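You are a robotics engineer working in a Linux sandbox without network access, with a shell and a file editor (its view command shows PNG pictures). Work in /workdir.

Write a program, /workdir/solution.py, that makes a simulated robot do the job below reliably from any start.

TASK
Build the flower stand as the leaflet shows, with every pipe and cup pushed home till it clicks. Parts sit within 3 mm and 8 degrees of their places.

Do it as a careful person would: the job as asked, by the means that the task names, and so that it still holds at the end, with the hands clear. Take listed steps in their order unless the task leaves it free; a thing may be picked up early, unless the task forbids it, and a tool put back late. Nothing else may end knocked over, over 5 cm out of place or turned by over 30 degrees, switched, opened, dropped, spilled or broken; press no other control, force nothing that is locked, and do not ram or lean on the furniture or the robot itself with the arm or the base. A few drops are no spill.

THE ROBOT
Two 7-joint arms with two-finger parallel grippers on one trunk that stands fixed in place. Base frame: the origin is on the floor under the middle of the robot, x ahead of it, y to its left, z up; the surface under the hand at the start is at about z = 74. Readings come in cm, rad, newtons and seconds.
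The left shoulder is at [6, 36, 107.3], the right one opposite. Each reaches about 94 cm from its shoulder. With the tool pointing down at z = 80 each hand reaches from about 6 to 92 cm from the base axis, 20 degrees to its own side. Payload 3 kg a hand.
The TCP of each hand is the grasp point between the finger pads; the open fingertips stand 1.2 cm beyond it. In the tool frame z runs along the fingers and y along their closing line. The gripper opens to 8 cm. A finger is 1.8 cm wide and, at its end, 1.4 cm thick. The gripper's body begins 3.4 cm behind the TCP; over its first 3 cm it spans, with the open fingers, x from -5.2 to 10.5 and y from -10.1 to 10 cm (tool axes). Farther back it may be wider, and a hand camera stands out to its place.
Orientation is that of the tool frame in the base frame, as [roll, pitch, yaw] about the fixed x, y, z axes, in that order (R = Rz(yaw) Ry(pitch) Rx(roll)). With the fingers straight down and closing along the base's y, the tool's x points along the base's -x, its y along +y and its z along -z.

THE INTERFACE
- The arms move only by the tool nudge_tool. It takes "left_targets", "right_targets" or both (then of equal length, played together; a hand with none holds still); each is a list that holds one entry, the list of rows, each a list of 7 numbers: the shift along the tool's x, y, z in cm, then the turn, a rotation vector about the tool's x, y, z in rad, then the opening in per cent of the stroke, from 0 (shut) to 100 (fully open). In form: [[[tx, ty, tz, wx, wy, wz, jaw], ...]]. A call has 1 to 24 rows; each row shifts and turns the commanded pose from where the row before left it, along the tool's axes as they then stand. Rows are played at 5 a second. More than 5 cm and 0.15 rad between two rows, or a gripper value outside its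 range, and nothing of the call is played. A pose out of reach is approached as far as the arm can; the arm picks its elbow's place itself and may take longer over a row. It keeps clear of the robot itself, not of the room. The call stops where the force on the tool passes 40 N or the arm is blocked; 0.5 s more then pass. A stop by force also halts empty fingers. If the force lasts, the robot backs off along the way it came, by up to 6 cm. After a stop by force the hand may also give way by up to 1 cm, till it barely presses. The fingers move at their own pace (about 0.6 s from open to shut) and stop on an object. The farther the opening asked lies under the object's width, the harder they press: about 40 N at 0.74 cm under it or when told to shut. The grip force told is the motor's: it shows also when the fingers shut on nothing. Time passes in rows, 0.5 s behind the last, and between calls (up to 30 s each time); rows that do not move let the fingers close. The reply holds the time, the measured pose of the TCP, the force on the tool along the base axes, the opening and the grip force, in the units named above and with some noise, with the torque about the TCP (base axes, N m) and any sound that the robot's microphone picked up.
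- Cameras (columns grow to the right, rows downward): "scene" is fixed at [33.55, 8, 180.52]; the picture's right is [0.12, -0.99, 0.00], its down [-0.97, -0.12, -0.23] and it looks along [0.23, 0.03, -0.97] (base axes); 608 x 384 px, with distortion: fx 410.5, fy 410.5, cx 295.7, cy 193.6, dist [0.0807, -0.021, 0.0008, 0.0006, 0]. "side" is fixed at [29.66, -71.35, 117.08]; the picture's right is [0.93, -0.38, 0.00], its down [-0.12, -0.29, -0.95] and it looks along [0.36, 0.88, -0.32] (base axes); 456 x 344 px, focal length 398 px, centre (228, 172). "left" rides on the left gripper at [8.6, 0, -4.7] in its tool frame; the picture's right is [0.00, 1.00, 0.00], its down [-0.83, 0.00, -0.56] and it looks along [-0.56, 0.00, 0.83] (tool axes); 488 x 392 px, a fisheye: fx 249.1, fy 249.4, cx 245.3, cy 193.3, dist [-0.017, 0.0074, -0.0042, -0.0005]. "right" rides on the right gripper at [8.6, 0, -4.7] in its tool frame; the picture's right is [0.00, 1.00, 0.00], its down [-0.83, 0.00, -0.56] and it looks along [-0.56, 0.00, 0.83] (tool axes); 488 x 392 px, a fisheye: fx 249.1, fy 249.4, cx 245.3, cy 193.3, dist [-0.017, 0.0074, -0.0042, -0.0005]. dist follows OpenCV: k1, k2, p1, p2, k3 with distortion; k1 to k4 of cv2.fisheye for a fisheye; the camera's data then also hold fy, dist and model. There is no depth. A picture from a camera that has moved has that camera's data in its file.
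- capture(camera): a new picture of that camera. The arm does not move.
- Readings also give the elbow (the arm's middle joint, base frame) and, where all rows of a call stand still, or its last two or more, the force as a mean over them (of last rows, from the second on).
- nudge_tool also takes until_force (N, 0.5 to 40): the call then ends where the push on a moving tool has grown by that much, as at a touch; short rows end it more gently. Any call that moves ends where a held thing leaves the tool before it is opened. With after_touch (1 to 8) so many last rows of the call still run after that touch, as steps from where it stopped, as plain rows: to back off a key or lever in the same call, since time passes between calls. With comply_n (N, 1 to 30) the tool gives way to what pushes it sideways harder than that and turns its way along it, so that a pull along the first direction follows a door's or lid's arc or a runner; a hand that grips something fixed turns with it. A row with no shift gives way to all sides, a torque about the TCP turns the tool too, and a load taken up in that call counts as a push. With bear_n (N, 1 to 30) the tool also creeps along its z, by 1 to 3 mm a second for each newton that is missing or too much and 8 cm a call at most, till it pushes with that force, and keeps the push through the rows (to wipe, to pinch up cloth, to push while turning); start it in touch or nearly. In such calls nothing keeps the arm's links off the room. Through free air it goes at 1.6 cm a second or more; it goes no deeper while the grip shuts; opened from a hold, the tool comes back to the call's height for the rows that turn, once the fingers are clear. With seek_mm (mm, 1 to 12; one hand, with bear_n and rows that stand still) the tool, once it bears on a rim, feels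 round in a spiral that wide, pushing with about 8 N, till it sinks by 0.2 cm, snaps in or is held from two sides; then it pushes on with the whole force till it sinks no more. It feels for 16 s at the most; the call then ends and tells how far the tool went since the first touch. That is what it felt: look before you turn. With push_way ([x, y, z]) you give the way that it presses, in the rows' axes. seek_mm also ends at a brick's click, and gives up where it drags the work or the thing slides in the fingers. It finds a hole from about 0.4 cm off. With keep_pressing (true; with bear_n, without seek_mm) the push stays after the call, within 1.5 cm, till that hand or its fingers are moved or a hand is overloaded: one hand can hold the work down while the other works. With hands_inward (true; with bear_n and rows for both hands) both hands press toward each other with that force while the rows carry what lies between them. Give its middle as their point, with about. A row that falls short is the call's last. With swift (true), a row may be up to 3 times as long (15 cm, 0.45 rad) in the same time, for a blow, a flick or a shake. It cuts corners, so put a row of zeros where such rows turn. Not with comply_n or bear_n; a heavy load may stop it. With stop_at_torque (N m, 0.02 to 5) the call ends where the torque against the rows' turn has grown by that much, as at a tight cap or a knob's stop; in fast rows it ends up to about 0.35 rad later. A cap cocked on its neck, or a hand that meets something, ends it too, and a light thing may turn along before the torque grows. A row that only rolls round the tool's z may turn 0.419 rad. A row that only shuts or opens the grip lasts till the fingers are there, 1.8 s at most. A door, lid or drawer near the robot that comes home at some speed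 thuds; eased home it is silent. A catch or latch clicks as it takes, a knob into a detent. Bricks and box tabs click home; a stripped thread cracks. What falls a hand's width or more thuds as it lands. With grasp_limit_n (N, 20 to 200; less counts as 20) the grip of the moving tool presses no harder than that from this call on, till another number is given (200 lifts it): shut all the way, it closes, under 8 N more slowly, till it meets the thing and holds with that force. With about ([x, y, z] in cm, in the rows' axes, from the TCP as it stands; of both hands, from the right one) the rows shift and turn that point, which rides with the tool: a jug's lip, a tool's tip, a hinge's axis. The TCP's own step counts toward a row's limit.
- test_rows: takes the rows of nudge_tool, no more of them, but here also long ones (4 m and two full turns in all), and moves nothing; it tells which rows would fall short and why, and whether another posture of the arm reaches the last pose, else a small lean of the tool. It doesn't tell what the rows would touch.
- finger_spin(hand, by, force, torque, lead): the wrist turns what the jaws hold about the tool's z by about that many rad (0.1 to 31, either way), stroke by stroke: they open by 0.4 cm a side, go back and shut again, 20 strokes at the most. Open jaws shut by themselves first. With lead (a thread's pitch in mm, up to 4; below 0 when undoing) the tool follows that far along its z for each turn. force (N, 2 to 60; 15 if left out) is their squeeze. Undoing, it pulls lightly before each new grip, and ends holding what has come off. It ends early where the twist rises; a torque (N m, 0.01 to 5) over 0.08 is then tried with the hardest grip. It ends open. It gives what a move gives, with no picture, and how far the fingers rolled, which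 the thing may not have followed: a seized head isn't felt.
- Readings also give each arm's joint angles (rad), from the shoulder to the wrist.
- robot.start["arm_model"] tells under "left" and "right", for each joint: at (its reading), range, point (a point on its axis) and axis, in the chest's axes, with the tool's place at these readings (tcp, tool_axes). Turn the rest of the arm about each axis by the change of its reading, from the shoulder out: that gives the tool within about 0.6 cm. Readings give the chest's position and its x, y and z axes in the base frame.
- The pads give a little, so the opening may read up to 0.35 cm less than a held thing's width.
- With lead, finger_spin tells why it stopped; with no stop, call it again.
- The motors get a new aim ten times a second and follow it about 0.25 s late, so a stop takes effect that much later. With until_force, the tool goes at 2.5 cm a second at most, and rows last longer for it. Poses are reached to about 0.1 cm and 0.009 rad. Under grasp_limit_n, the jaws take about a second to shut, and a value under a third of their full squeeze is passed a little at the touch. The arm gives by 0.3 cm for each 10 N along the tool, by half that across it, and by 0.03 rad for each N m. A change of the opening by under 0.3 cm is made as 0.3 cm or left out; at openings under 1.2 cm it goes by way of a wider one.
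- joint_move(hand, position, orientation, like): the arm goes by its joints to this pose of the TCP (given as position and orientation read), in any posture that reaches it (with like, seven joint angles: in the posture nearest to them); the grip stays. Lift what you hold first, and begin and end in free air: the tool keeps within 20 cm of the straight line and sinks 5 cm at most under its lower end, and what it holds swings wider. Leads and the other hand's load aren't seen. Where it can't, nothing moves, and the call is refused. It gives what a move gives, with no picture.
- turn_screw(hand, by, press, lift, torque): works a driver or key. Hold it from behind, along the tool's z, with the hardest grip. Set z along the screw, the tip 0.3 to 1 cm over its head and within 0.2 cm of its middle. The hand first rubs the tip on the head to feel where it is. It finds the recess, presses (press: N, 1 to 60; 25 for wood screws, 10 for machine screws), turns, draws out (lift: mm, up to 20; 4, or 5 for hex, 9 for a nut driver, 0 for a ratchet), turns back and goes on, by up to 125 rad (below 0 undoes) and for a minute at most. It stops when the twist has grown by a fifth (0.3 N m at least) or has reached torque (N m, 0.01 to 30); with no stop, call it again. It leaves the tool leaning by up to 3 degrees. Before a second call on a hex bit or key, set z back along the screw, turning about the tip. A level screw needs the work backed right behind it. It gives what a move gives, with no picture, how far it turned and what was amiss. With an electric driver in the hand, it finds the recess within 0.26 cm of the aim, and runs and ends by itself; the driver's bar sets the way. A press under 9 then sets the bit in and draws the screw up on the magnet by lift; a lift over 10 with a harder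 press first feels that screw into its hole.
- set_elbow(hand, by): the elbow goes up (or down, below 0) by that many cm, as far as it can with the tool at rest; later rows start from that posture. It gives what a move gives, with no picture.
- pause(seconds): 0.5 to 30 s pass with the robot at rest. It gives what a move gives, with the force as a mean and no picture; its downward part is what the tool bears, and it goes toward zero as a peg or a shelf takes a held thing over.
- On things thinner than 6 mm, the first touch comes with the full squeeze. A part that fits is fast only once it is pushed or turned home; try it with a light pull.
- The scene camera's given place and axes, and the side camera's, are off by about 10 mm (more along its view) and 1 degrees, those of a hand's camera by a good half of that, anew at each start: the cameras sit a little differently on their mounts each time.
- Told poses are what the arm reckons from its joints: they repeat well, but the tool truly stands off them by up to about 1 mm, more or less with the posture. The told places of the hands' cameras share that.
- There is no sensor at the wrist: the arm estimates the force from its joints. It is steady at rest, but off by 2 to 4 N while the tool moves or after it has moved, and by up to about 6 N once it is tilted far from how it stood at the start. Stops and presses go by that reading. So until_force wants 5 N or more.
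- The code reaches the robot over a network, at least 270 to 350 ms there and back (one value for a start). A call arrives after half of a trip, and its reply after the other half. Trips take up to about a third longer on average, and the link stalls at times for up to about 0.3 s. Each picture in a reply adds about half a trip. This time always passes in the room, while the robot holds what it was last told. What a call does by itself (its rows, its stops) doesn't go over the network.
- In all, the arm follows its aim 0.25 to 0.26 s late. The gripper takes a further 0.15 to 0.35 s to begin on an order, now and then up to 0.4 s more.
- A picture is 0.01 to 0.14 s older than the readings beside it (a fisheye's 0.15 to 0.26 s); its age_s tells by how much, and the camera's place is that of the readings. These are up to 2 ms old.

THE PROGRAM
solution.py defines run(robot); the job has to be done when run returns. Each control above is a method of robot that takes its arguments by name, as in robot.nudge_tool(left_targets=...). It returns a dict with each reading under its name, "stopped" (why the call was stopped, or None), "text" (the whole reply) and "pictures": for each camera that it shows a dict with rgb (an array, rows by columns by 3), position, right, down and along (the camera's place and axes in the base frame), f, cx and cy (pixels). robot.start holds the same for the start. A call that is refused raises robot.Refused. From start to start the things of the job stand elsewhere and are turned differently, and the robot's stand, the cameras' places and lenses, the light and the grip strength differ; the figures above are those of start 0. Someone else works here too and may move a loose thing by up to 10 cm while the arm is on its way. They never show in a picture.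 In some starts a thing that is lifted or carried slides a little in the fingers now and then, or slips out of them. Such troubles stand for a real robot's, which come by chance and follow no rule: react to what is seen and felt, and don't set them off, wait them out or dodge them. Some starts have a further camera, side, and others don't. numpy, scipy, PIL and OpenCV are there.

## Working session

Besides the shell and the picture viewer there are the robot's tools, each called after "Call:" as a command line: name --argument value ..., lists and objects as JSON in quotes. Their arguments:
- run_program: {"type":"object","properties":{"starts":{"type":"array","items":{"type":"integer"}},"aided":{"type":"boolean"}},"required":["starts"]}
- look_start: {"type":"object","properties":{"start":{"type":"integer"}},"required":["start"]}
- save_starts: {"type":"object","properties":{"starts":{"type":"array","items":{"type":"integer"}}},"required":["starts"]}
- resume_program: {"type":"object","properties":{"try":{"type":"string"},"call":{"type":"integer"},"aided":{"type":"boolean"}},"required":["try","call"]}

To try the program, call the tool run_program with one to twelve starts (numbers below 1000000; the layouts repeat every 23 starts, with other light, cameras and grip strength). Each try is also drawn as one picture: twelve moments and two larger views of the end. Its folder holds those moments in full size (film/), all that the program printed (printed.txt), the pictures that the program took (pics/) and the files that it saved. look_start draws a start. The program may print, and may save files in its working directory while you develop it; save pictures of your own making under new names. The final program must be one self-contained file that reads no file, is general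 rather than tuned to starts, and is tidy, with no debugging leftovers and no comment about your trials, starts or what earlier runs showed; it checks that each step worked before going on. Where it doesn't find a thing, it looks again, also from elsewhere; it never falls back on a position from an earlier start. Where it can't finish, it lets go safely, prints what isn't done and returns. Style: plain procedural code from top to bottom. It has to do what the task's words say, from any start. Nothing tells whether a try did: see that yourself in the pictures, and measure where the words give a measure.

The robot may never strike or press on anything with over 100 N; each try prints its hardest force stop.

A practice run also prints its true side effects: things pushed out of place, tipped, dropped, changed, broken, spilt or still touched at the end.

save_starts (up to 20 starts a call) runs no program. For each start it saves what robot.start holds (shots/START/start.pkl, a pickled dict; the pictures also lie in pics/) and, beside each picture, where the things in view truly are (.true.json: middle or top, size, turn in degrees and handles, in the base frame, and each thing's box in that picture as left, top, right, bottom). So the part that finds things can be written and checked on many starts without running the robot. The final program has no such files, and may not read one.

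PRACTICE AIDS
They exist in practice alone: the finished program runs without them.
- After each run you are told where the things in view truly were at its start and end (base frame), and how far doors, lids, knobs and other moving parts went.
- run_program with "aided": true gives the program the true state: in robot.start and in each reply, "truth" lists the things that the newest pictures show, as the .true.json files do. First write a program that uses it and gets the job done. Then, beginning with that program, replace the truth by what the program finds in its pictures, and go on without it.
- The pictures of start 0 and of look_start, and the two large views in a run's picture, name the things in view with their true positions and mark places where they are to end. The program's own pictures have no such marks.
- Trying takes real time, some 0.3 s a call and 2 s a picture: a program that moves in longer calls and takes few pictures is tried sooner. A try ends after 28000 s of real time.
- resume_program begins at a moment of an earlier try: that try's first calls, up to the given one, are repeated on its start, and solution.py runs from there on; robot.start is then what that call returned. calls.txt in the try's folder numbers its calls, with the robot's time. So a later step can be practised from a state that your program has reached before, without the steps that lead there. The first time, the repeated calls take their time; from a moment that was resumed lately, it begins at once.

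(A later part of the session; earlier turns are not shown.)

```bash
cd /workdir; cat dev/p1_geom.py dev/p2_shapes.py dev/p3_arm.py
```

```text
import itertools
import math

import cv2
import numpy as np
from scipy.spatial import cKDTree
from scipy.spatial.transform import Rotation

cv2.setNumThreads(1)
X, Y, Z = np.eye(3)
HANDS = ("left", "right")
RANDOM = np.random.default_rng(0)
TRACE = []  # DEV


def unit(v):
    return v / np.maximum(np.linalg.norm(v, axis=-1, keepdims=True), 1e-12)


def frame(R=np.eye(3), p=(0, 0, 0)):
    T = np.eye(4)
    T[:3, :3], T[:3, 3] = R, p
    return T


def turn(axis, degrees):
    return Rotation.from_rotvec(np.asarray(axis, float) * math.radians(degrees)).as_matrix()


def rotvec(R):
    return Rotation.from_matrix(R).as_rotvec()


def twist(v):
    return frame(Rotation.from_rotvec(v[3:]).as_matrix(), v[:3])


def inverse(T):
    return frame(T[:3, :3].T, -T[:3, :3].T @ T[:3, 3])


def carry(T, points):
    return np.asarray(points, float) @ T[:3, :3].T + T[:3, 3]


def shifted(T, by):
    return frame(T[:3, :3], T[:3, 3] + by)


def align(a, b):
    """The smallest rotation that takes direction a to direction b."""
    axis = np.cross(a, b)
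    return Rotation.from_rotvec(unit(axis) * math.atan2(np.linalg.norm(axis), np.dot(a, b))).as_matrix()


def angle(a, b):
    return math.degrees(math.atan2(np.linalg.norm(np.cross(a, b)), np.dot(a, b)))


def near(a, b, distance, degrees):
    return math.dist(a[:3, 3], b[:3, 3]) < distance and np.linalg.norm(rotvec(a[:3, :3].T @ b[:3, :3])) < math.radians(degrees)


def turned_about(point, R):
    return frame(R, point - R @ point)


# ---------------------------------------------------------------- the things of the job (cm)

DEPTH = 1.8
VOXEL = 0.1


def lathe(profile, colour, origin=(0, 0, 0), axis=Z):
    """A solid of revolution; the profile lists (height, radius) along the outside and on into a bore."""
    return frame(align(Z, np.array(axis, float)), origin), np.array(profile, float), colour


def spigot(r):
    return [(0, 0), (0, r - 0.1), (0.15, r)]


def socket(end, r):
    return [(end - 2.2, r + 0.35), (end, r + 0.35), (end, r + 0.03), (end - DEPTH, r + 0.03), (end - DEPTH, 0)]


def pipe(length, r, colour):
    return [lathe(spigot(r) + [(length - 2.6, r)] + socket(length, r), colour)]


def cup(r, rim):
    return [lathe(spigot(r) + [(DEPTH, r), (DEPTH, r + 0.35), (2.3, r + 0.35), (3.8, rim), (5.2, rim), (5.2, rim - 0.25),
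                               (3.9, rim - 0.25), (3.0, 0)], "green")]


def ball(r, colour):
    a = np.linspace(0, math.pi, 13)
    return lathe(np.column_stack([-r * np.cos(a), r * np.sin(a)]), colour)


def rod(a, b, r, colour):
    return lathe([(0, r), (math.dist(a, b), r)], colour, a, np.subtract(b, a))


def fork_arm(side, r):
    bend = [(0, 0, 4)] + [(side * (4.3 + 1.2 * math.sin(a)), 0, 5.2 - 1.2 * math.cos(a)) for a in np.linspace(0, math.pi / 2, 6)]
    return ([rod(a, b, 1.0, "white") for a, b in zip(bend, bend[1:])]
            + [lathe([(5.2, 1.0), (5.4, 1.0)] + socket(8.0, r), "white", (5.5 * side, 0, 0))])


def around(radius, step):
    n = max(8, round(2 * math.pi * radius / step))
    a = np.arange(n) * 2 * math.pi / n
    return np.column_stack([np.cos(a), np.sin(a), 0 * a])


def between(a, b, step):
    n = max(1, round(math.dist(a, b) / step))
    return a + (np.arange(n)[:, None] + 0.5) / n * np.subtract(b, a)


def table_of(*columns):
    n = max(len(c) for c in columns if np.ndim(c) == 2)
    return np.hstack([np.broadcast_to(c, (n, np.shape(c)[-1])) for c in columns])


def turned_shape(*pieces):
    """Flank and crease samples for outlines, a voxel solid for sight lines, and skin points for clearances."""
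    flanks, creases, skin = [], [], []
    for T, profile, _ in pieces:
        R, steps = T[:3, :3], np.diff(profile, axis=0)
        normals = unit(steps[:, ::-1] * [-1, 1])
        for i, normal in enumerate(normals):
            if normal[1] > 0.2:
                hr = between(profile[i], profile[i + 1], 0.25)
                flanks.append(table_of(carry(T, hr[:, :1] * Z), R[:, 2], hr[:, 1:], normal))
            if normal[1] > -0.2:
                skin += [carry(T, h * Z + r * around(r, 0.5)) for h, r in between(profile[i], profile[i + 1], 0.5)]
            h, r = profile[i]
            if i and steps[i - 1, 0] * steps[i, 1] < steps[i - 1, 1] * steps[i, 0]:
                out = around(r, 0.25)
                faces = [(n[0] * Z + n[1] * out) @ R.T for n in normals[i - 1:i + 1]]
                creases.append(table_of(carry(T, h * Z + r * out), np.cross(Z, out) @ R.T, *faces, [normal[1] < -0.9]))
    skin = np.vstack(skin)
    low = skin.min(0) - 3 * VOXEL
    cells = np.moveaxis(np.indices(np.ceil((skin.max(0) - low) / VOXEL).astype(int) + 3), 0, -1) * VOXEL + low
    solid, core = np.zeros(cells.shape[:3], bool), {}
    for T, profile, colour in pieces:
        section = np.zeros((800, 400), np.uint8)
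        closed = np.vstack([profile, profile[[-1, 0]] * [1, 0]])
        cv2.fillPoly(section, [np.int32(np.round(closed[:, ::-1] * 50 + [0, 150]))], 1)
        depth = cv2.distanceTransform(section, cv2.DIST_L2, 5) / 50
        local = carry(inverse(T), cells)
        depth = depth[np.clip(np.int32(local[..., 2] * 50 + 150.5), 0, 799),
                      np.minimum(np.int32(np.hypot(local[..., 0], local[..., 1]) * 50 + 0.5), 399)]
        solid |= depth > 0.1
        core.setdefault(colour, []).append(cells[depth > min(0.5, 0.8 * depth.max())])
    return dict(flanks=np.vstack(flanks), creases=np.vstack(creases), skin=skin, solid=solid, low=low,
                core={colour: np.vstack(points) for colour, points in core.items()})


def slab_shape(size, holes=()):
    half, creases = np.array(size) / 2, []
    for i, j, k in ((0, 1, 2), (1, 2, 0), (2, 0, 1)):
        for a in (-np.eye(3)[j], np.eye(3)[j]):
            for b in (-np.eye(3)[k], np.eye(3)[k]):
                along = np.eye(3)[i]
                creases.append(table_of(between((a + b - along) * half, (a + b + along) * half, 0.7), along, a, b, [0]))
    for x, y, r in holes:
        out = around(r, 0.25)
        creases.append(table_of([x, y, half[2]] + r * out, np.cross(Z, out), Z, -out, [1]))
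    creases = np.vstack(creases)
    border = creases[creases[:, 2] > 0.9 * half[2], :3]
    return dict(flanks=np.zeros((0, 9)), creases=creases, half=half, holes=holes, skin=creases[:, :3],
                core={"wood": np.clip(border, 1.2 - half, half - 1.2) * [1, 1, 0]})


def fingers_shape():
    """The edges of the open fingers that the hand's own camera sees."""
    lines = [((0.6, 4.15, 1.17), (0.6, 4.8, 1.17)), ((0.88, 4.94, -0.4), (0.88, 4.94, 0.8)),
             ((0.7, 4.85, -0.53), (-0.7, 4.85, -0.53)), ((-0.88, 4.1, -0.53), (-0.88, 4.7, -0.53)),
             ((-0.88, 4.0, -0.4), (-0.88, 4.0, 0.0)), ((0.88, 5.43, -0.4), (0.88, 5.43, 0.8)),
             ((0.9, 5.65, -0.75), (1.04, 6.45, -2.05)), ((1.05, 6.55, -2.4), (1.05, 6.55, -3.1))]
    lines = np.vstack([lines, np.array(lines) * [1, -1, 1]])
    creases = np.vstack([table_of(between(a, b, 0.1), unit(b - a), X, Z, [1]) for a, b in lines])
    return dict(flanks=np.zeros((0, 9)), creases=creases, skin=creases[:, :3])


SHAPES = {
    "fingers": fingers_shape(),
    "board": slab_shape((35, 76, 0.9)),
    "block": slab_shape((25.6, 19.6, 1.6), [(-10, -7.2, 0.85), (-10, -0.5, 1.05), (-10, 7, 1.05),
                                            (0, -5, 0.85), (0, 5, 1.05), (10, 1, 1.05)]),
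    "rest": slab_shape((24.6, 3.0, 1.5)),
    "leaflet": slab_shape((35, 47, 1.0)),
    "hub": turned_shape(ball(1.7, "grey"), lathe([(1.0, 1.35)] + socket(3.9, 1.0), "grey"),
                        *[lathe([(1.0, 1.35)] + socket(3.6, 1.0), "grey", axis=turn(Z, a) @ X) for a in (0, 90, 180, 270)]),
    "leg": turned_shape(lathe(spigot(1.0) + [(9.3, 1.0)], "white"),
                        lathe([(9.0, 0), (9.0, 1.4), (9.3, 1.7), (11.5, 1.7), (11.8, 1.4), (11.8, 0)], "dark")),
    "upright": turned_shape(*pipe(9.3, 1.0, "grey")),
    "ring": turned_shape(lathe([(0, 2), (0, 2.9), (2, 2.9), (2, 1.5), (0, 1.5), (0, 2)], "dark")),
    "fork": turned_shape(lathe(spigot(1.0) + [(DEPTH, 1.0), (DEPTH, 1.3), (4.0, 1.3)], "white"),
                         *fork_arm(1, 1.0), *fork_arm(-1, 0.8)),
    "long riser": turned_shape(*pipe(9.8, 1.0, "white")),
    "short riser": turned_shape(*pipe(6.6, 0.8, "white")),
    "wide cup": turned_shape(*cup(1.0, 2.6)),
    "narrow cup": turned_shape(*cup(0.8, 2.0)),
}

# How each thing can rest on a level surface: its lean from upright and its roll about its own axis, and the turn that brings it onto itself.
RESTS = {
    "board": [(0, 0, 180)], "block": [(0, 0, 360)],
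    "hub": [(0, 0, 90)], "leg": [(89, 0, 360)], "ring": [(0, 0, 1)],
    "upright": [(87, 0, 360)], "long riser": [(87, 0, 360)], "short riser": [(85, 0, 360)],
    "fork": [(0, 0, 360), (91, 90, 360), (91, -90, 360)],
    "wide cup": [(0, 0, 1), (67, 0, 360), (90, 0, 360), (180, 0, 1)],
    "narrow cup": [(0, 0, 1), (72, 0, 360), (90, 0, 360), (180, 0, 1)],
}
# Further leans and rolls, for a part that lies over an edge or on another thing.
LEANS = {
    "hub": [(17, 0), (20, 45), (60, 45), (180, 0)], "ring": [(12, 0), (25, 0)], "fork": [(78, 90), (78, -90), (103, 90), (103, -90)],
    **{name: [(77, 0), (98, 0), (66, 0), (109, 0)] for name in ("leg", "upright", "long riser", "short riser")},
    **{name: [(55, 0), (80, 0), (103, 0), (165, 0)] for name in ("wide cup", "narrow cup")},
}
LEGS = ["leg 1", "leg 2", "leg 3", "leg 4"]
PARTS = ["hub"] + LEGS + ["upright", "ring", "fork", "long riser", "short riser", "wide cup", "narrow cup"]
FIXTURES = ["board", "block", "rest", "leaflet"]


def kind_of(name):
    return name.rstrip(" 1234")


def shape_of(name):
    return SHAPES[kind_of(name)]


def middle_of(name):
    skin = shape_of(name)["skin"]
    return (skin.min(0) + skin.max(0)) / 2


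def resting(name, lean, roll):
    """The pose in which a thing rests on the plane z = 0 with its middle over the origin."""
    R = turn(Y, lean) @ turn(Z, roll)
    return frame(R, -(R @ middle_of(name)) * [1, 1, 0] - Z * (shape_of(name)["creases"][:, :3] @ R[2]).min())


# ---------------------------------------------------------------- arm kinematics

ARMS = {}


def read_arms(start):
    chest = frame(np.array(start["chest axes"]).T, start["chest position"])
    for hand, model in start["arm_model"].items():
        axes = unit(np.array(model["axis"]) @ chest[:3, :3].T)
        tool = Rotation.from_matrix(chest[:3, :3] @ np.array(model["tool_axes"]).T).as_matrix()
        ARMS[hand] = dict(at=np.array(model["at"]), range=np.array(model["range"]), axes=axes,
                          cross=np.array([np.cross(np.eye(3), a) for a in axes]),
                          points=carry(chest, model["point"]), tool=frame(tool, carry(chest, model["tcp"])))


def tool_pose(readings, hand):
    return frame(Rotation.from_euler("xyz", readings[hand + "_orientation"]).as_matrix(), readings[hand + "_position"])


def corners(*sections):
    """The corners of a block whose sections are given as (z, x from, x to, y from, y to)."""
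    return np.array([(x, y, s[0]) for s in sections for x in s[1:3] for y in s[3:5]], float)


def gripper_blocks(width):
    """The gripper as convex blocks in the tool frame."""
    finger = [corners((1.22, -0.88, 0.88, 0, 1.42), (-0.5, -0.9, 0.9, 0, 1.65)),
              corners((-0.5, -0.9, 0.9, 0.3, 1.65), (-2.0, -1.05, 1.05, 0.6, 2.62), (-3.4, -1.05, 1.05, 0, 2.62))]
    body = [corners((-3.4, -1.9, 1.9, y, y + 3.4), (-7, -2.7, 2.7, y, y + 3.4)) for y in np.arange(-10.2, 10, 3.4)]
    return [(block + Y * width / 2) * [1, side, 1] for side in (1, -1) for block in finger] + body


def forward(hand, q):
    """For rows of joint angles: the tool's poses, a point on each joint's axis, and the axes."""
    arm = ARMS[hand]
    R, t = np.tile(np.eye(3), (len(q), 1, 1)), np.zeros((len(q), 3))
    points, axes = [], []
    for i, K in enumerate(arm["cross"]):
        points.append(R @ arm["points"][i] + t)
        axes.append(R @ arm["axes"][i])
        d = (q[:, i] - arm["at"][i])[:, None, None]
        R = R @ (np.eye(3) + np.sin(d) * K + (1 - np.cos(d)) * (K @ K))
        t = points[-1] - R @ arm["points"][i]
    T = np.tile(np.eye(4), (len(q), 1, 1))
    T[:, :3, :3], T[:, :3, 3] = R, t
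    return T @ arm["tool"], np.stack(points, 1), np.stack(axes, 1)


def joint_room(hand, q):
    low, high = ARMS[hand]["range"].T
    return np.minimum(q - low, high - q).min(-1)


def solve_joints(hand, goals, seed=None):
    """Joint angles for many tool poses, and which of the poses they reach. With a seed the posture stays near it."""
    arm = ARMS[hand]
    low, high = arm["range"].T
    if seed is None:
        q = np.tile([0, 0.6, 0, 1.5, 0, 0.9, 0], (len(goals), 1)).astype(float)
        out = goals[:, :3, 3] - 15 * goals[:, :3, 2] - arm["points"][0]
        q[:, 0] = np.arctan2(out[:, 1], out[:, 0]) * arm["axes"][0, 2]
        T, _, axes = forward(hand, q)
        rest = Rotation.from_matrix(T[:, :3, :3].transpose(0, 2, 1) @ goals[:, :3, :3]).as_quat()
        q[:, 6] = 2 * np.arctan2(rest[:, 2], rest[:, 3]) * np.sign((axes[:, 6] * T[:, :3, 2]).sum(1))
    else:
        q = np.array(np.broadcast_to(seed, (len(goals), 7)), float)
    rounds = 30 if seed is None else 12
    for n in range(rounds + 1):
        if seed is None and n < 15:
            middle = (low[6] + high[6]) / 2
            q[:, 6] = (q[:, 6] - middle + math.pi) % (2 * math.pi) - math.pi + middle
        T, points, axes = forward(hand, q)
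        miss = np.hstack([goals[:, :3, 3] - T[:, :3, 3],
                          20 * Rotation.from_matrix(goals[:, :3, :3] @ T[:, :3, :3].transpose(0, 2, 1), ).as_rotvec()])
        if n == rounds:
            return q, (np.linalg.norm(miss, axis=1) < 0.1) & (joint_room(hand, q) > 0.03)
        J = np.concatenate([np.cross(axes, T[:, None, :3, 3] - points), 20 * axes], 2).transpose(0, 2, 1)
        wish = np.maximum(low + 0.45 - q, 0) - np.maximum(q - high + 0.45, 0)
        if seed is None:
            wish -= q * [0, 0, 0.25, 0, 0.1, 0, 0]
        wish *= 0.6 * (n < rounds - 4)
        miss -= (J @ wish[:, :, None])[:, :, 0]
        step = wish + (J.transpose(0, 2, 1) @ np.linalg.solve(J @ J.transpose(0, 2, 1) + 0.5 * np.eye(6), miss[:, :, None]))[:, :, 0]
        q += step / np.maximum(1, np.abs(step).max(1, keepdims=True) / 0.4)
        q[:, :6] = np.clip(q[:, :6], low[:6], high[:6])
        q[:, 3] = np.maximum(q[:, 3], 0.52)
```

```bash
cd /workdir; cat dev/p4_see.py
```

```text
# ---------------------------------------------------------------- pictures, and fitting shapes to their edges

NOMINAL_MOUNT = frame(np.column_stack([Y, (-0.828, 0, -0.561), (-0.561, 0, 0.828)]), (8.6, 0, -4.72))
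MOUNTS = {hand: NOMINAL_MOUNT.copy() for hand in HANDS}
POSES = {}
HELD = {}
FIXED = [1e-4] * 6
ROLLED = [frame(p=r * way) for r in (0.9, 2.0) for way in around(r, 1)]
SLID = [frame(turn(Y, pitch), (x, 0, z)) for pitch in (0, 12, -12, 25, -25) for x, z in ((0, 0), (0.7, 0), (-0.7, 0), (0, 0.7), (0, -0.7))][1:]


def pose_in(view, name):
    """POSES holds a thing's pose in the base frame, or in the tool frame while a hand holds it."""
    return view["tools"][HELD[name]] @ POSES[name] if name in HELD else POSES[name]


def camera_of(view):
    return view["tools"][view["hand"]] @ MOUNTS[view["hand"]]


def project(view, points):
    local, lens = carry(inverse(camera_of(view)), points), view["lens"]
    r = np.hypot(local[..., 0], local[..., 1]) + 1e-9
    t = np.minimum(np.arctan2(r, local[..., 2]), 1.5)
    k, tt = lens["dist"], t * t
    s = t * (1 + tt * (k[0] + tt * (k[1] + tt * (k[2] + tt * k[3])))) / r
    return np.stack([lens["cx"] + lens["f"] * s * local[..., 0], lens["cy"] + lens["fy"] * s * local[..., 1]], -1).astype(np.float32)


def sample(image, pixels, how=cv2.INTER_LINEAR):
    return cv2.remap(image, np.atleast_2d(pixels[..., 0]), np.atleast_2d(pixels[..., 1]), how).reshape(pixels.shape[:-1] + image.shape[2:])


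def free_range(view):
    """For each pixel, how far the camera sees before a gripper or the rim of the lens is in the way."""
    rows, columns = np.indices(view["image"].shape[:2])
    inside = (np.hypot(columns - view["lens"]["cx"], rows - view["lens"]["cy"]) < 236) & (rows > 3) & (rows < rows.max() - 3)
    free, eye = np.where(inside, 1e3, 0).astype(np.float32), camera_of(view)[:3, 3]
    for hand in HANDS:
        for corners in gripper_blocks(view["widths"][hand]):
            corners = carry(view["tools"][hand], corners)
            if angle(corners.mean(0) - eye, camera_of(view)[:3, 2]) < 80:
                patch = cv2.fillConvexPoly(np.zeros(free.shape, np.uint8), cv2.convexHull(np.int32(project(view, corners))), 1)
                free[patch > 0] = np.minimum(free[patch > 0], np.linalg.norm(corners - eye, axis=1).min())
    return cv2.erode(free, np.ones((7, 7)))


def outline(shape, eye):
    """Points and outward normals of the edges that a shape shows to an eye, in the shape's own frame."""
    centre, axis, r, rise, spread = np.split(shape["flanks"], [3, 6, 7, 8], axis=1)
    height = ((eye - centre) * axis).sum(1, keepdims=True)
    aside = eye - centre - height * axis
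    cos = (spread * r - rise * height) / (spread * np.linalg.norm(aside, axis=1, keepdims=True) + 1e-9)
    seen, points, normals = np.abs(cos[:, 0]) < 1, [], []
    for sign in (1, -1):
        out = cos * unit(aside) + sign * np.sqrt(np.maximum(1 - cos ** 2, 0)) * np.cross(axis, unit(aside))
        points.append((centre + r * out)[seen])
        normals.append((rise * axis + spread * out)[seen])
    spot, along, face, other, always = np.split(shape["creases"], [3, 6, 9, 12], axis=1)
    shown = [((eye - spot) * n).sum(1) > 0 for n in (face, other)]
    seen = np.where(always[:, 0] > 0, shown[0], shown[0] != shown[1])
    across = unit(np.cross(along, eye - spot))
    across *= np.where((across * np.where(always > 0, other, face + other)).sum(1, keepdims=True) < 0, -1, 1)
    return np.vstack(points + [spot[seen]]), np.vstack(normals + [across[seen]])


def hidden(shape, points, eye):
    if "half" in shape:
        ends = (np.array([-1, 1])[:, None, None] * (shape["half"] - 0.15) - points) / (eye - points + 1e-9)
        return np.maximum(ends.min(0).max(1), 0) < np.minimum(ends.max(0).min(1), 1)
    ray, middle = unit(eye - points), shape["low"] + VOXEL / 2 * np.array(shape["solid"].shape)
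    radius, nearest = np.linalg.norm(middle - shape["low"]), ((middle - points) * ray).sum(1)
    hit = np.linalg.norm(points + np.maximum(nearest, 0)[:, None] * ray - middle, axis=1) < radius
    steps = np.maximum(nearest[hit, None] - radius, 0) + np.arange(0, 2 * radius, 0.15)
    steps = np.minimum(steps, np.linalg.norm(eye - points[hit], axis=1, keepdims=True))
    cells = np.int32((points[hit, None] + steps[..., None] * ray[hit, None] - shape["low"]) / VOXEL + 0.5)
    hit[hit] = shape["solid"].ravel()[np.ravel_multi_index(np.moveaxis(cells, -1, 0), shape["solid"].shape, mode="clip")].any(1)
    return hit


def visible_edges(view, name, screens=POSES):
    eye, T = camera_of(view)[:3, 3], pose_in(view, name)
    points, normals = outline(shape_of(name), carry(inverse(T), eye))
    if name.startswith("fingers"):
        seen = np.full(len(points), HELD[name] == view["hand"])
    else:
        placed = carry(T, points)
        seen = sample(view["free"], project(view, placed), cv2.INTER_NEAREST) > np.linalg.norm(placed - eye, axis=1)
        for other in screens:
            if seen.any() and not other.startswith("fingers"):
                back = inverse(pose_in(view, other))
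                seen[seen] = ~hidden(shape_of(other), carry(back, placed[seen]), carry(back, eye))
    return points[seen], normals[seen]


def find_edges(view, points, normals, reach):
    """How many pixels out along its normal each edge lies in the picture, how clear it is, and a pixel's size there."""
    pixel = np.linalg.norm(points - camera_of(view)[:3, 3], axis=1) / view["lens"]["f"]
    offsets = np.arange(-reach - 1.5, reach + 1.6, 0.5)
    start = project(view, points)
    way = project(view, points + normals * pixel[:, None]) - start
    profile = sample(view["image"], np.float32(start[:, None] + offsets[:, None] * way[:, None]), cv2.INTER_CUBIC)
    slope = np.linalg.norm(profile[:, 4:] - profile[:, :-4], axis=2) / view["grain"]
    before, here, after, offsets = slope[:, :-2], slope[:, 1:-1], slope[:, 2:], offsets[3:-3]
    worth = np.sqrt(here) * (here >= before) * (here >= after) * np.exp(-0.7 * (offsets / reach) ** 2)
    best = np.arange(len(points)), worth.argmax(1)
    shift = 0.25 * (before - after)[best] / np.minimum((before - 2 * here + after)[best], -1e-6)
    spot, tangent = start + offsets[best[1], None] * way, way[:, ::-1] * [1, -1]
    ends = sample(view["image"], np.float32([spot + 1.5 * tangent, spot - 1.5 * tangent]))
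    crossing = np.maximum(((ends[0] - ends[1]) ** 2).sum(1) / view["grain"] ** 2 - 3, 0)
    clear = (worth[best] > 0) * here[best] ** 2 / (here[best] ** 2 + 9 + 2 * crossing)
    return offsets[best[1]] + np.clip(shift, -0.25, 0.25), clear, pixel


def fit(bodies, views, reaches, mount=FIXED):
    """Moves rigid bodies, each given as (names, spread of shift in cm and turn in degrees), onto the pictures' edges."""
    spreads = [spread for _, spread in bodies] + [mount] * len(HANDS)
    prior = (np.array(spreads) * ([1] * 3 + [math.pi / 180] * 3)).ravel() ** -2.0
    moved, edges = np.zeros(len(prior)), {}
    for n, reach in enumerate(reaches):
        information, pull = np.diag(prior), -prior * moved
        pivots = [carry(POSES[names[0]], middle_of(names[0])) for names, _ in bodies]
        for v, view in enumerate(views):
            camera = camera_of(view)
            for b, (names, _) in enumerate(bodies):
                if n % 4 == 0:
                    edges.update({(v, name): visible_edges(view, name) for name in names})
                local = np.vstack([carry(POSES[name], edges[v, name][0]) for name in names])
                across = np.vstack([edges[v, name][1] @ POSES[name][:3, :3].T for name in names])
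                if len(local) == 0:
                    continue
                parent = view["tools"][HELD[names[0]]] if names[0] in HELD else np.eye(4)
                points, normals = carry(parent, local), across @ parent[:3, :3].T
                miss, clear, pixel = find_edges(view, points, normals, reach)
                weight = clear / (1 + (miss / (0.35 * reach)) ** 2) / (1.5 * pixel) ** 2
                J = np.hstack([across, np.cross(local - pivots[b], across), -normals @ camera[:3, :3],
                               -np.cross(points - camera[:3, 3], normals) @ camera[:3, :3]])
                slots = np.r_[6 * b + np.arange(6), 6 * (len(bodies) + HANDS.index(view["hand"])) + np.arange(6)]
                information[np.ix_(slots, slots)] += J.T @ (J * weight[:, None])
                pull[slots] += J.T @ (weight * miss * pixel)
        step = np.linalg.solve(information, pull)
        moved += step
        step = step.reshape(-1, 6)
        for (names, _), pivot, change in zip(bodies, pivots, step):
            for name in names:
                POSES[name] = frame(p=pivot) @ twist(change) @ frame(p=-pivot) @ POSES[name]
        for hand, change in zip(HANDS, step[len(bodies):]):
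            MOUNTS[hand] = MOUNTS[hand] @ twist(change)


def support(names, views):
    """How well the pictures bear out a body's outline (0 to 1), also in its weakest direction, and how much of it they show."""
    rows = [np.zeros((0, 4))]
    for view in views:
        for name in names:
            T = pose_in(view, name)
            points, normals = visible_edges(view, name)
            if len(points):
                normals = normals @ T[:3, :3].T
                miss, clear, pixel = find_edges(view, carry(T, points), normals, 2)
                rows.append(np.column_stack([normals, clear * np.exp(-0.5 * (miss / np.maximum(1, 0.07 / pixel)) ** 2)]))
    normals, good = np.split(np.vstack(rows), [3], axis=1)
    if len(good) < 20:
        return 0.0, len(good)
    weights = np.maximum(normals @ around(1, 0.4).T, 0) ** 4
    weakest = (((good * weights).sum(0) + 2 * good.mean()) / (weights.sum(0) + 2)).min()
    return math.sqrt(good.mean() * weakest), len(good)


def track(names, views, spread, nudges=()):
    """Fits a body from where it is believed to be and, while the pictures bear that out poorly, from nearby poses too."""
    believed, best, best_share = {name: POSES[name] for name in names}, None, 0
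    for nudge in [np.eye(4), *nudges]:
        POSES.update({name: nudge @ believed[name] for name in names})
        fit([(names, spread)], views, [10, 8, 6, 4, 3, 3, 2, 2])
        share = support(names, views)[0]
        if best is None or share > max(best_share + 0.06, 0.5):
            best, best_share = {name: POSES[name] for name in names}, share
        if best_share > (0.88 if len(names) == 1 else 0.6):
            break
    POSES.update(best)
    return best_share


def make_view(hand, picture, readings):
    image = cv2.GaussianBlur(picture["rgb"].astype(np.float32), (0, 0), 0.6)
    grain = np.median(np.linalg.norm(image[40:250, 82:412] - image[40:250, 80:410], axis=2))
    view = dict(hand=hand, lens=picture, image=image, grain=max(grain, 2.0),
                tools={h: tool_pose(readings, h) for h in HANDS}, widths={h: readings[h + "_gripper_width"] for h in HANDS})
    view["free"] = free_range(view)
    return view
```

```bash
cd /workdir; cat dev/p5_find.py
```

```text
# ---------------------------------------------------------------- finding things

COLOURS = ["wood", "white", "grey", "dark", "green"]
CASTS = {}
CELL, LAYER, LAYERS = 0.3, 0.6, 18
TABLE = 74.0
SURE = 0.6
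BARE = {}
DOUBTED = []


def seat_camera(hand, views):
    """Finds how the camera sits on its mount, roughly, from where it sees the open fingers."""
    views = [view for view in views if view["hand"] == hand]
    shade = cv2.GaussianBlur(np.mean([np.log(view["image"].mean(2) + 20) for view in views], 0), (0, 0), 1.5)
    slope = np.dstack([cv2.Sobel(shade, cv2.CV_32F, 1, 0), cv2.Sobel(shade, cv2.CV_32F, 0, 1)])
    view = dict(views[0], tools={hand: np.eye(4)})
    points, normals = (column[::3] for column in outline(SHAPES["fingers"], MOUNTS[hand][:3, 3]))
    way = unit(project(view, points + 0.05 * normals) - project(view, points))
    shifts = np.indices((33, 25, 33)).reshape(3, -1).T * 0.14 - [2.24, 1.68, 2.24]
    scores = [np.tanh(np.abs((sample(slope, project(view, points - part[:, None])) * way).sum(2))).sum(1)
              for part in np.array_split(shifts, 8)]
    MOUNTS[hand] = shifted(MOUNTS[hand], shifts[np.argmax(np.concatenate(scores))])


def ramp(value, zero, one):
    return np.clip((value - zero) / (one - zero), 0, 1)


def warmth_of(image):
    return (image[..., 0] - image[..., 2]) / (image.mean(2) + 10)


def colours_of(view):
    """How much each pixel looks like each of COLOURS, whatever the light."""
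    if "colours" not in view:
        image = view["image"]
        shade = image.mean(2)
        wood = ramp(warmth_of(image) - CASTS[view["hand"]], 0.15, 0.35)
        green = ramp((image[..., 1] - np.maximum(image[..., 0], image[..., 2])) / (shade + 10), 0.08, 0.25)
        light = cv2.medianBlur(np.uint8(shade / (1.25 - 0.25 * wood))[::4, ::4].copy(), 25)
        shade = shade / (cv2.resize(light, shade.shape[::-1]) + 1.0)
        plain = (1 - wood) * (1 - green)
        view["colours"] = np.float32([wood, plain * ramp(shade, 0.7, 1.15), plain * ramp(shade, 0.25, 0.5) * ramp(shade, 1.3, 0.9),
                                      (1 - green) * ramp(shade, 0.8, 0.55), green])
    return view["colours"]


def colour_match(names, views):
    votes = []
    for view, name in itertools.product(views, names):
        for colour, core in shape_of(name)["core"].items():
            pixels = project(view, carry(pose_in(view, name), core[::len(core) // 40 + 1]))
            votes += list(sample(colours_of(view)[COLOURS.index(colour)], pixels)[sample(view["free"], pixels, cv2.INTER_NEAREST) > 100])
    return np.mean(votes) if votes else 0.0


def edge_layers(views, low, high, layers=LAYERS):
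    """Level slices through the space over the table, holding the edge directions and colours on which the views agree."""
    size = np.int32((np.array(high) - low) / CELL / 4) + 1
    grid = (np.moveaxis(np.indices(size), 0, -1) * 4 + 1.5) * CELL + low
    total = np.zeros((layers, 8, *(4 * size)), np.float32)
    for view in views:
        eye, image = camera_of(view)[:3, 3], cv2.GaussianBlur(view["image"], (0, 0), 0.7)
        for layer, sums in enumerate(total):
            points = np.dstack([grid, np.full(size, TABLE + 0.2 + layer * LAYER)])
            pixels = cv2.resize(project(view, points), None, fx=4, fy=4)
            sight = np.linalg.norm(points - eye, axis=2)
            weight = cv2.resize(np.float32(ramp((eye[2] - points[..., 2]) / sight, 0.5, 0.8) * 35 / sight), None, fx=4, fy=4)
            weight *= sample(view["free"], pixels, cv2.INTER_NEAREST) > 100
            flat = sample(image, pixels)
            dx, dy = (cv2.Sobel(flat, cv2.CV_32F, *order, scale=0.25 / view["grain"]) for order in ((0, 1), (1, 0)))
            xx, yy, xy = (cv2.transform(a * b, np.ones((1, 3))) for a, b in ((dx, dx), (dy, dy), (dx, dy)))
            sums[:2] += np.array([xx - yy, 2 * xy]) * (weight / (0.6 * (xx + yy) + 0.6 * cv2.GaussianBlur(xx + yy, (0, 0), 2) + 16))
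            sums[2:7] += np.array([sample(plane, pixels) for plane in colours_of(view)]) * weight
            sums[7] += weight
    total[:, :7] /= total[:, 7:] + 0.15
    return dict(low=np.array(low), layers=total[:, :7])


def guesses(names, inner, rest, period, space, floors):
    """The poses, best first, at which a body in one resting pose matches the slices, on floors given by their heights over the table."""
    layers, found, edges, cores = space["layers"], [], [], []
    for name, T in zip(names, rest @ inner):
        shape, eye = shape_of(name), carry(inverse(T), [0.01, 0, 60])
        points, normals = outline(shape, eye)
        normals = normals @ T[:3, :3].T
        edges.append(table_of(carry(T, points) + 0.05 * normals, normals)[~hidden(shape, points, eye)])
        cores += [table_of(carry(T, core[::len(core) // 12 + 1]), [2 + COLOURS.index(c)]) for c, core in shape["core"].items()]
    edges, cores = (rows[rows[:, 2] < LAYER * len(layers) - max(floors) - 0.3] for rows in (np.vstack(edges), np.vstack(cores)))
    lengthwise = np.abs(edges[:, 3]) > np.abs(edges[:, 4])
    groups = [group[np.linspace(0, len(group) - 1, 22).astype(int)] for group in (edges[lengthwise], edges[~lengthwise])]
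    for floor in floors:
        best, best_yaw = np.zeros((2, *layers.shape[2:]), np.float32)
        for yaw in np.arange(0, period, min(10, 45 / np.hypot(edges[:, 0], edges[:, 1]).max())):
            R, sums, terms = turn(Z, yaw), np.zeros((3, *best.shape), np.float32), [(2, p, int(p[3]), 1 / len(cores)) for p in cores]
            for which, group in enumerate(groups):
                for point, twice in zip(group, 2 * (np.arctan2(group[:, 4], group[:, 3]) + math.radians(yaw))):
                    terms += [(which, point, 0, math.cos(twice) / len(group)), (which, point, 1, math.sin(twice) / len(group))]
            for which, point, channel, weight in terms:
                x, y, z = (round(v) for v in (R @ point[:3] + Z * (floor - 0.2)) / [CELL, CELL, LAYER])
                into = sums[which, max(-x, 0):best.shape[0] - max(x, 0), max(-y, 0):best.shape[1] - max(y, 0)]
                cv2.scaleAdd(layers[max(z, 0), channel, max(x, 0):, max(y, 0):][:into.shape[0], :into.shape[1]], weight, into, into)
            score = np.sqrt(np.maximum(sums[0], 0) * np.maximum(sums[1], 0)) * (0.1 + sums[2])
            best_yaw[score > best] = yaw
            best = np.maximum(best, score)
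        for x, y in np.argwhere((best == cv2.dilate(best, np.ones((7, 7)))) & (best > 0.2 * best.max())):
            spot = [*(space["low"] + CELL * np.array([x, y])), TABLE + floor]
            found.append((best[x, y], frame(turn(Z, best_yaw[x, y]), spot) @ rest))
    return sorted(found, key=lambda guess: -guess[0])


def slab_gap(points, slabs=FIXTURES, holes=False):
    """How far points are from the table and the slabs on it; below zero inside them."""
    gap = points[..., 2] - TABLE
    for name in slabs:
        if name in POSES:
            local = carry(inverse(POSES[name]), points)
            out = np.concatenate([np.abs(local[..., :2]), local[..., 2:]], -1) - SHAPES[name]["half"]
            distance = np.linalg.norm(np.maximum(out, 0), axis=-1) + np.minimum(out.max(-1), 0)
            for x, y, r in SHAPES[name]["holes"] if holes else []:
                distance[np.linalg.norm(local[..., :2] - [x, y], axis=-1) < r + 0.5] = np.inf
            gap = np.minimum(gap, distance)
    return gap


def skin_of(names):
    return np.vstack([carry(POSES[name], shape_of(name)["skin"]) for name in names])


def floor_gap(names):
    return slab_gap(skin_of(names), [name for name in FIXTURES if name not in names + ["rest"]], True).min()


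def bearing_gap(names):
    """How far a body is from resting on the table, a slab or another part."""
    gap, others = floor_gap(names), [name for name in PARTS if name in POSES and name not in names and name not in HELD]
    if gap > 0.3 and others and names[0] in PARTS:
        return min(gap, cKDTree(skin_of(others)).query(skin_of(names)[::3])[0].min())
    return gap


def overlaps(names):
    own, others = ([carry(POSES[name], core[::9]) for name in group for core in shape_of(name)["core"].values()]
                   for group in (names, [name for name in PARTS if name in POSES and name not in names]))
    return names[0] in PARTS and bool(others) and (cKDTree(np.vstack(others)).query(np.vstack(own), distance_upper_bound=0.7)[0] < 0.7).mean() > 0.05


def worth_of(names, views):
    """How believable it is that a body lies at its pose: by its outline, its colour, and by resting in plain sight."""
    share, length = support(names, views)
    whole = sum(len(visible_edges(view, name, names)[0]) for view in views for name in names)
    gap, middle = bearing_gap(names), carry(POSES[names[0]], middle_of(names[0]))
    doubts = sum(kind == kind_of(names[0]) and math.dist(spot, middle) < 2.5 for kind, spot in DOUBTED)
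    return (share * (0.5 + 0.5 * colour_match(names, views)) * ramp(length / (whole + 1), 0.1, 0.6) * ramp(length, 20, 100)
            * ramp(gap, -1.0, -0.4) * (0.7 + 0.3 * ramp(gap, 0.9, 0.3)) * (not overlaps(names)) * 0.8 ** doubts)


def best_views(names, views, count=5):
    """The views that show a body most, and from nearest."""
    marks = skin_of(names)[::40]
    sizes = np.array([(sample(view["free"], project(view, marks), cv2.INTER_NEAREST) > 100).mean()
                      / np.linalg.norm(marks.mean(0) - camera_of(view)[:3, 3]) for view in views])
    return [views[i] for i in np.argsort(-sizes)[:count] if sizes[i] > 0]


def look_alikes(name, count):
    """Moves that take a part to poses easily mistaken for its own: turned end for end, slid along itself, leaning or a little askew."""
    pose, middle = POSES[name], carry(POSES[name], middle_of(name))
    half_turn, along = turned_about(middle, turn(pose[:3, 2] if name == "fork" else Z, 180)), pose[:3, 2] * [1, 1, 0]
    moves = [half_turn]
    for n in range(count - 1):
        shift = RANDOM.normal(0, 0.25, 3) + RANDOM.uniform(-1.8, 1.8) * along
        moves.append(shifted(turned_about(middle, turn(RANDOM.normal(0, 1, 3), 9)), shift) @ (half_turn if n % 2 else np.eye(4)))
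    return moves


def locate(names, views, space, floors, hunches=(), tries=10):
    """Searches the slices and the hunches for a rigid body and leaves it at its most believable pose. Tells how believable that is."""
    name, found = names[0], [(0, np.eye(4))]
    inner = np.array([inverse(POSES[name]) @ POSES[part] for part in names] if len(names) > 1 else [np.eye(4)])
    single = name in PARTS and len(names) == 1
    rests = [(resting(name, lean, roll), period if len(names) == 1 else 360) for lean, roll, period in RESTS[kind_of(name)]]
    if len(names) > len(LEGS):
        rests = [(frame(turn(Z, -45) @ POSES[name][:3, :3], rests[0][0][:3, 3]), 90)]

    def weigh(pose):
        POSES.update(zip(names, pose @ inner))
        close = best_views(names, views)
        fit([(names, [1, 1, 0.4, 8, 8, 15] if single else [1, 1, 0.2, 0.2, 0.2, 5])], close, [5, 4, 3, 3, 2, 2, 2, 2] if single else [8, 6, 5, 4, 3, 2])
        found.append((worth_of(names, close), POSES[name]))
        TRACE.append((name, *found[-1])) if TRACE else 0  # DEV
        found.sort(key=lambda entry: -entry[0])

    def search(rest, period, count):
        tried = []
        for _, pose in guesses(names, inner, rest, period, space, floors)[:150]:
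            POSES.update(zip(names, pose @ inner))
            marks = skin_of(names)[::40]
            if not any(np.abs(marks - other).max() < 0.9 for other in tried) and abs(bearing_gap(names)) < 1.1 and not overlaps(names):
                tried.append(marks)
                weigh(pose)
            if len(tried) > count:
                break

    for rest, period in rests:
        search(rest, period, tries / len(rests))
    for pose in hunches:
        if found[0][0] < SURE:
            weigh(pose)
    for lean, roll in LEANS[kind_of(name)] if single else []:
        if found[0][0] < SURE:
            search(resting(name, lean, roll), 360, 4)
    for n, rank in enumerate((0, 0, 1, 2, 0, 3, 0) if single else []):
        places = [pose for i, (_, pose) in enumerate(found) if all(np.linalg.norm(carry(pose - past, middle_of(name))) > 2.5 for _, past in found[:i])]
        POSES[name] = pose = places[min(rank, len(places) - 1)]
        for change in look_alikes(name, 8 if n else 1):
            if found[0][0] < SURE or n == 0:
                weigh(change @ pose)
    POSES.update(zip(names, found[0][1] @ inner))
    return found[0][0]


def calibrate(views, names, reaches):
    """Fits the cameras' mounts together with the open fingers and the things named."""
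    fingers = {"fingers %d" % (i + 1): hand for i, hand in enumerate(HANDS)}
    HELD.update(fingers)
    POSES.update({name: np.eye(4) for name in fingers})
    fit([([name], FIXED) for name in fingers]
        + [([name], [1, 1, 1, 0.1, 0.1, 3] if name in FIXTURES else [1, 1, 1, 8, 8, 8]) for name in names], views, reaches, [1, 1, 1, 1.5, 1.5, 1.5])
    for name in fingers:
        del HELD[name], POSES[name]
    for view in views:
        view["free"] = free_range(view)


def find_board(views):
    for hand in HANDS:
        seat_camera(hand, views)
    calibrate(views, [], [4, 3, 2, 2])
    for hand in HANDS:
        CASTS[hand] = min(np.percentile(warmth_of(v["image"])[v["free"] > 100], 25) for v in views if v["hand"] == hand)
    found = locate(["board"], views, edge_layers(views, (20, -75), (115, 75), 3), [0.0], tries=3) > 0.03
    if POSES["board"][0, 0] < 0:
        POSES["board"] = POSES["board"] @ frame(turn(Z, 180))
    return found


def stereo_points(views):
    """Points in the room at which features of two views meet."""
    features, points = [], [np.zeros((0, 3))]
    for view in views:
        lens = view["lens"]
        spots, looks = cv2.SIFT_create(contrastThreshold=0.02).detectAndCompute(lens["rgb"], np.uint8(view["free"] > 100))
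        if len(spots) > 10:
            K = np.array([[lens["f"], 0, lens["cx"]], [0, lens["fy"], lens["cy"]], [0, 0, 1]])
            flat = cv2.fisheye.undistortPoints(np.float64([[spot.pt] for spot in spots]), K, np.float64(lens["dist"]))[:, 0]
            features.append((camera_of(view)[:3, 3], unit(table_of(flat, [1])) @ camera_of(view)[:3, :3].T, looks))
    for (a, rays_a, looks_a), (b, rays_b, looks_b) in itertools.combinations(features, 2):
        pairs = [(m.queryIdx, m.trainIdx) for m, rival in cv2.BFMatcher().knnMatch(looks_a, looks_b, 2) if m.distance < 0.75 * rival.distance]
        if pairs and 8 < math.dist(a, b) < 45:
            u, w = rays_a[np.array(pairs)[:, 0]], rays_b[np.array(pairs)[:, 1]]
            across, sine = unit(np.cross(u, w)), np.linalg.norm(np.cross(u, w), axis=1) + 1e-9
            depth = (np.cross(b - a, w) * across).sum(1) / sine
            points.append((a + depth[:, None] * u)[(np.abs(across @ (b - a)) < 0.3) & (depth > 10) & (depth < 80) & (sine > 0.14)])
    return np.vstack(points)


def find_leaflet(views):
    """Finds the leaflet as the steep plane that holds most features, so that the arms can keep off it."""
    points = stereo_points(views)
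    points, sheet = points[slab_gap(points) > 2.5], []
    for a, b, c in RANDOM.choice(points, (500, 3)) if len(points) else []:
        normal = unit(np.cross(b - a, c - a))
        inliers = points[np.abs((points - a) @ normal) < 0.5]
        if 0.2 < abs(normal[2]) < 0.85 and len(inliers) > len(sheet):
            sheet = inliers
    if len(sheet) > 30:
        middle = sheet.mean(0)
        normal = np.linalg.svd(sheet - middle, full_matrices=False)[2][2]
        normal *= np.sign(normal[2])
        side = unit(np.cross(normal, Z))
        up = np.cross(side, normal)
        middle += side * np.percentile((sheet - middle) @ side, [1.5, 98.5]).mean() + up * (17 - (middle[2] - TABLE) / up[2])
        POSES["leaflet"] = frame(np.column_stack([up, side, normal]), middle - 0.4 * normal)


def find_bare_table(views):
    """Maps, for the table beside the board, how far each spot is from any edge, mark or thing."""
    low = POSES["board"][:2, 3] - [35, 75]
    grid = np.dstack([np.moveaxis(np.indices((140, 300)), 0, -1) * 0.5 + low, np.full((140, 300), TABLE)])
    rough, seen = np.zeros((2, *grid.shape[:2]))
    for view in views:
        pixels = project(view, grid)
        weight = (sample(view["free"], pixels, cv2.INTER_NEAREST) > 100) * ramp(unit(camera_of(view)[:3, 3] - grid)[..., 2], 0.5, 0.8)
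        flat = np.log(sample(cv2.GaussianBlur(view["image"], (0, 0), 0.8), pixels) + 25)
        rough += weight * np.linalg.norm(np.dstack([cv2.Sobel(flat, -1, 1, 0), cv2.Sobel(flat, -1, 0, 1)]), axis=2) / 8
        seen += weight
    beside = slab_gap(grid + 0.01 * Z - Z * TABLE + Z * POSES["board"][2, 3], ["board"]) > 0
    smooth = np.uint8((rough < 0.035 * seen) & (seen > 0.7) & beside)
    labels = cv2.connectedComponents(smooth, connectivity=4)[1]
    touching = np.unique(labels[(cv2.dilate(np.uint8(~beside), np.ones((11, 11))) > 0) & (smooth > 0)])
    BARE.update(low=low, room=0.5 * cv2.distanceTransform(np.uint8(np.isin(labels, touching)), cv2.DIST_L2, 5))


def find_rest(views):
    """The notched rest is mostly hidden; it lies across under the legs."""
    under = np.median([carry(POSES[leg], 2.5 * Z) for leg in LEGS if leg in POSES], 0)
    POSES["rest"] = frame(POSES["board"][:3, :3], [*under[:2], TABLE + 1.65])
    fit([(["rest"], [1, 1, 0.1, 0.1, 0.1, 2])], views, [6, 5, 4, 3, 2])
```

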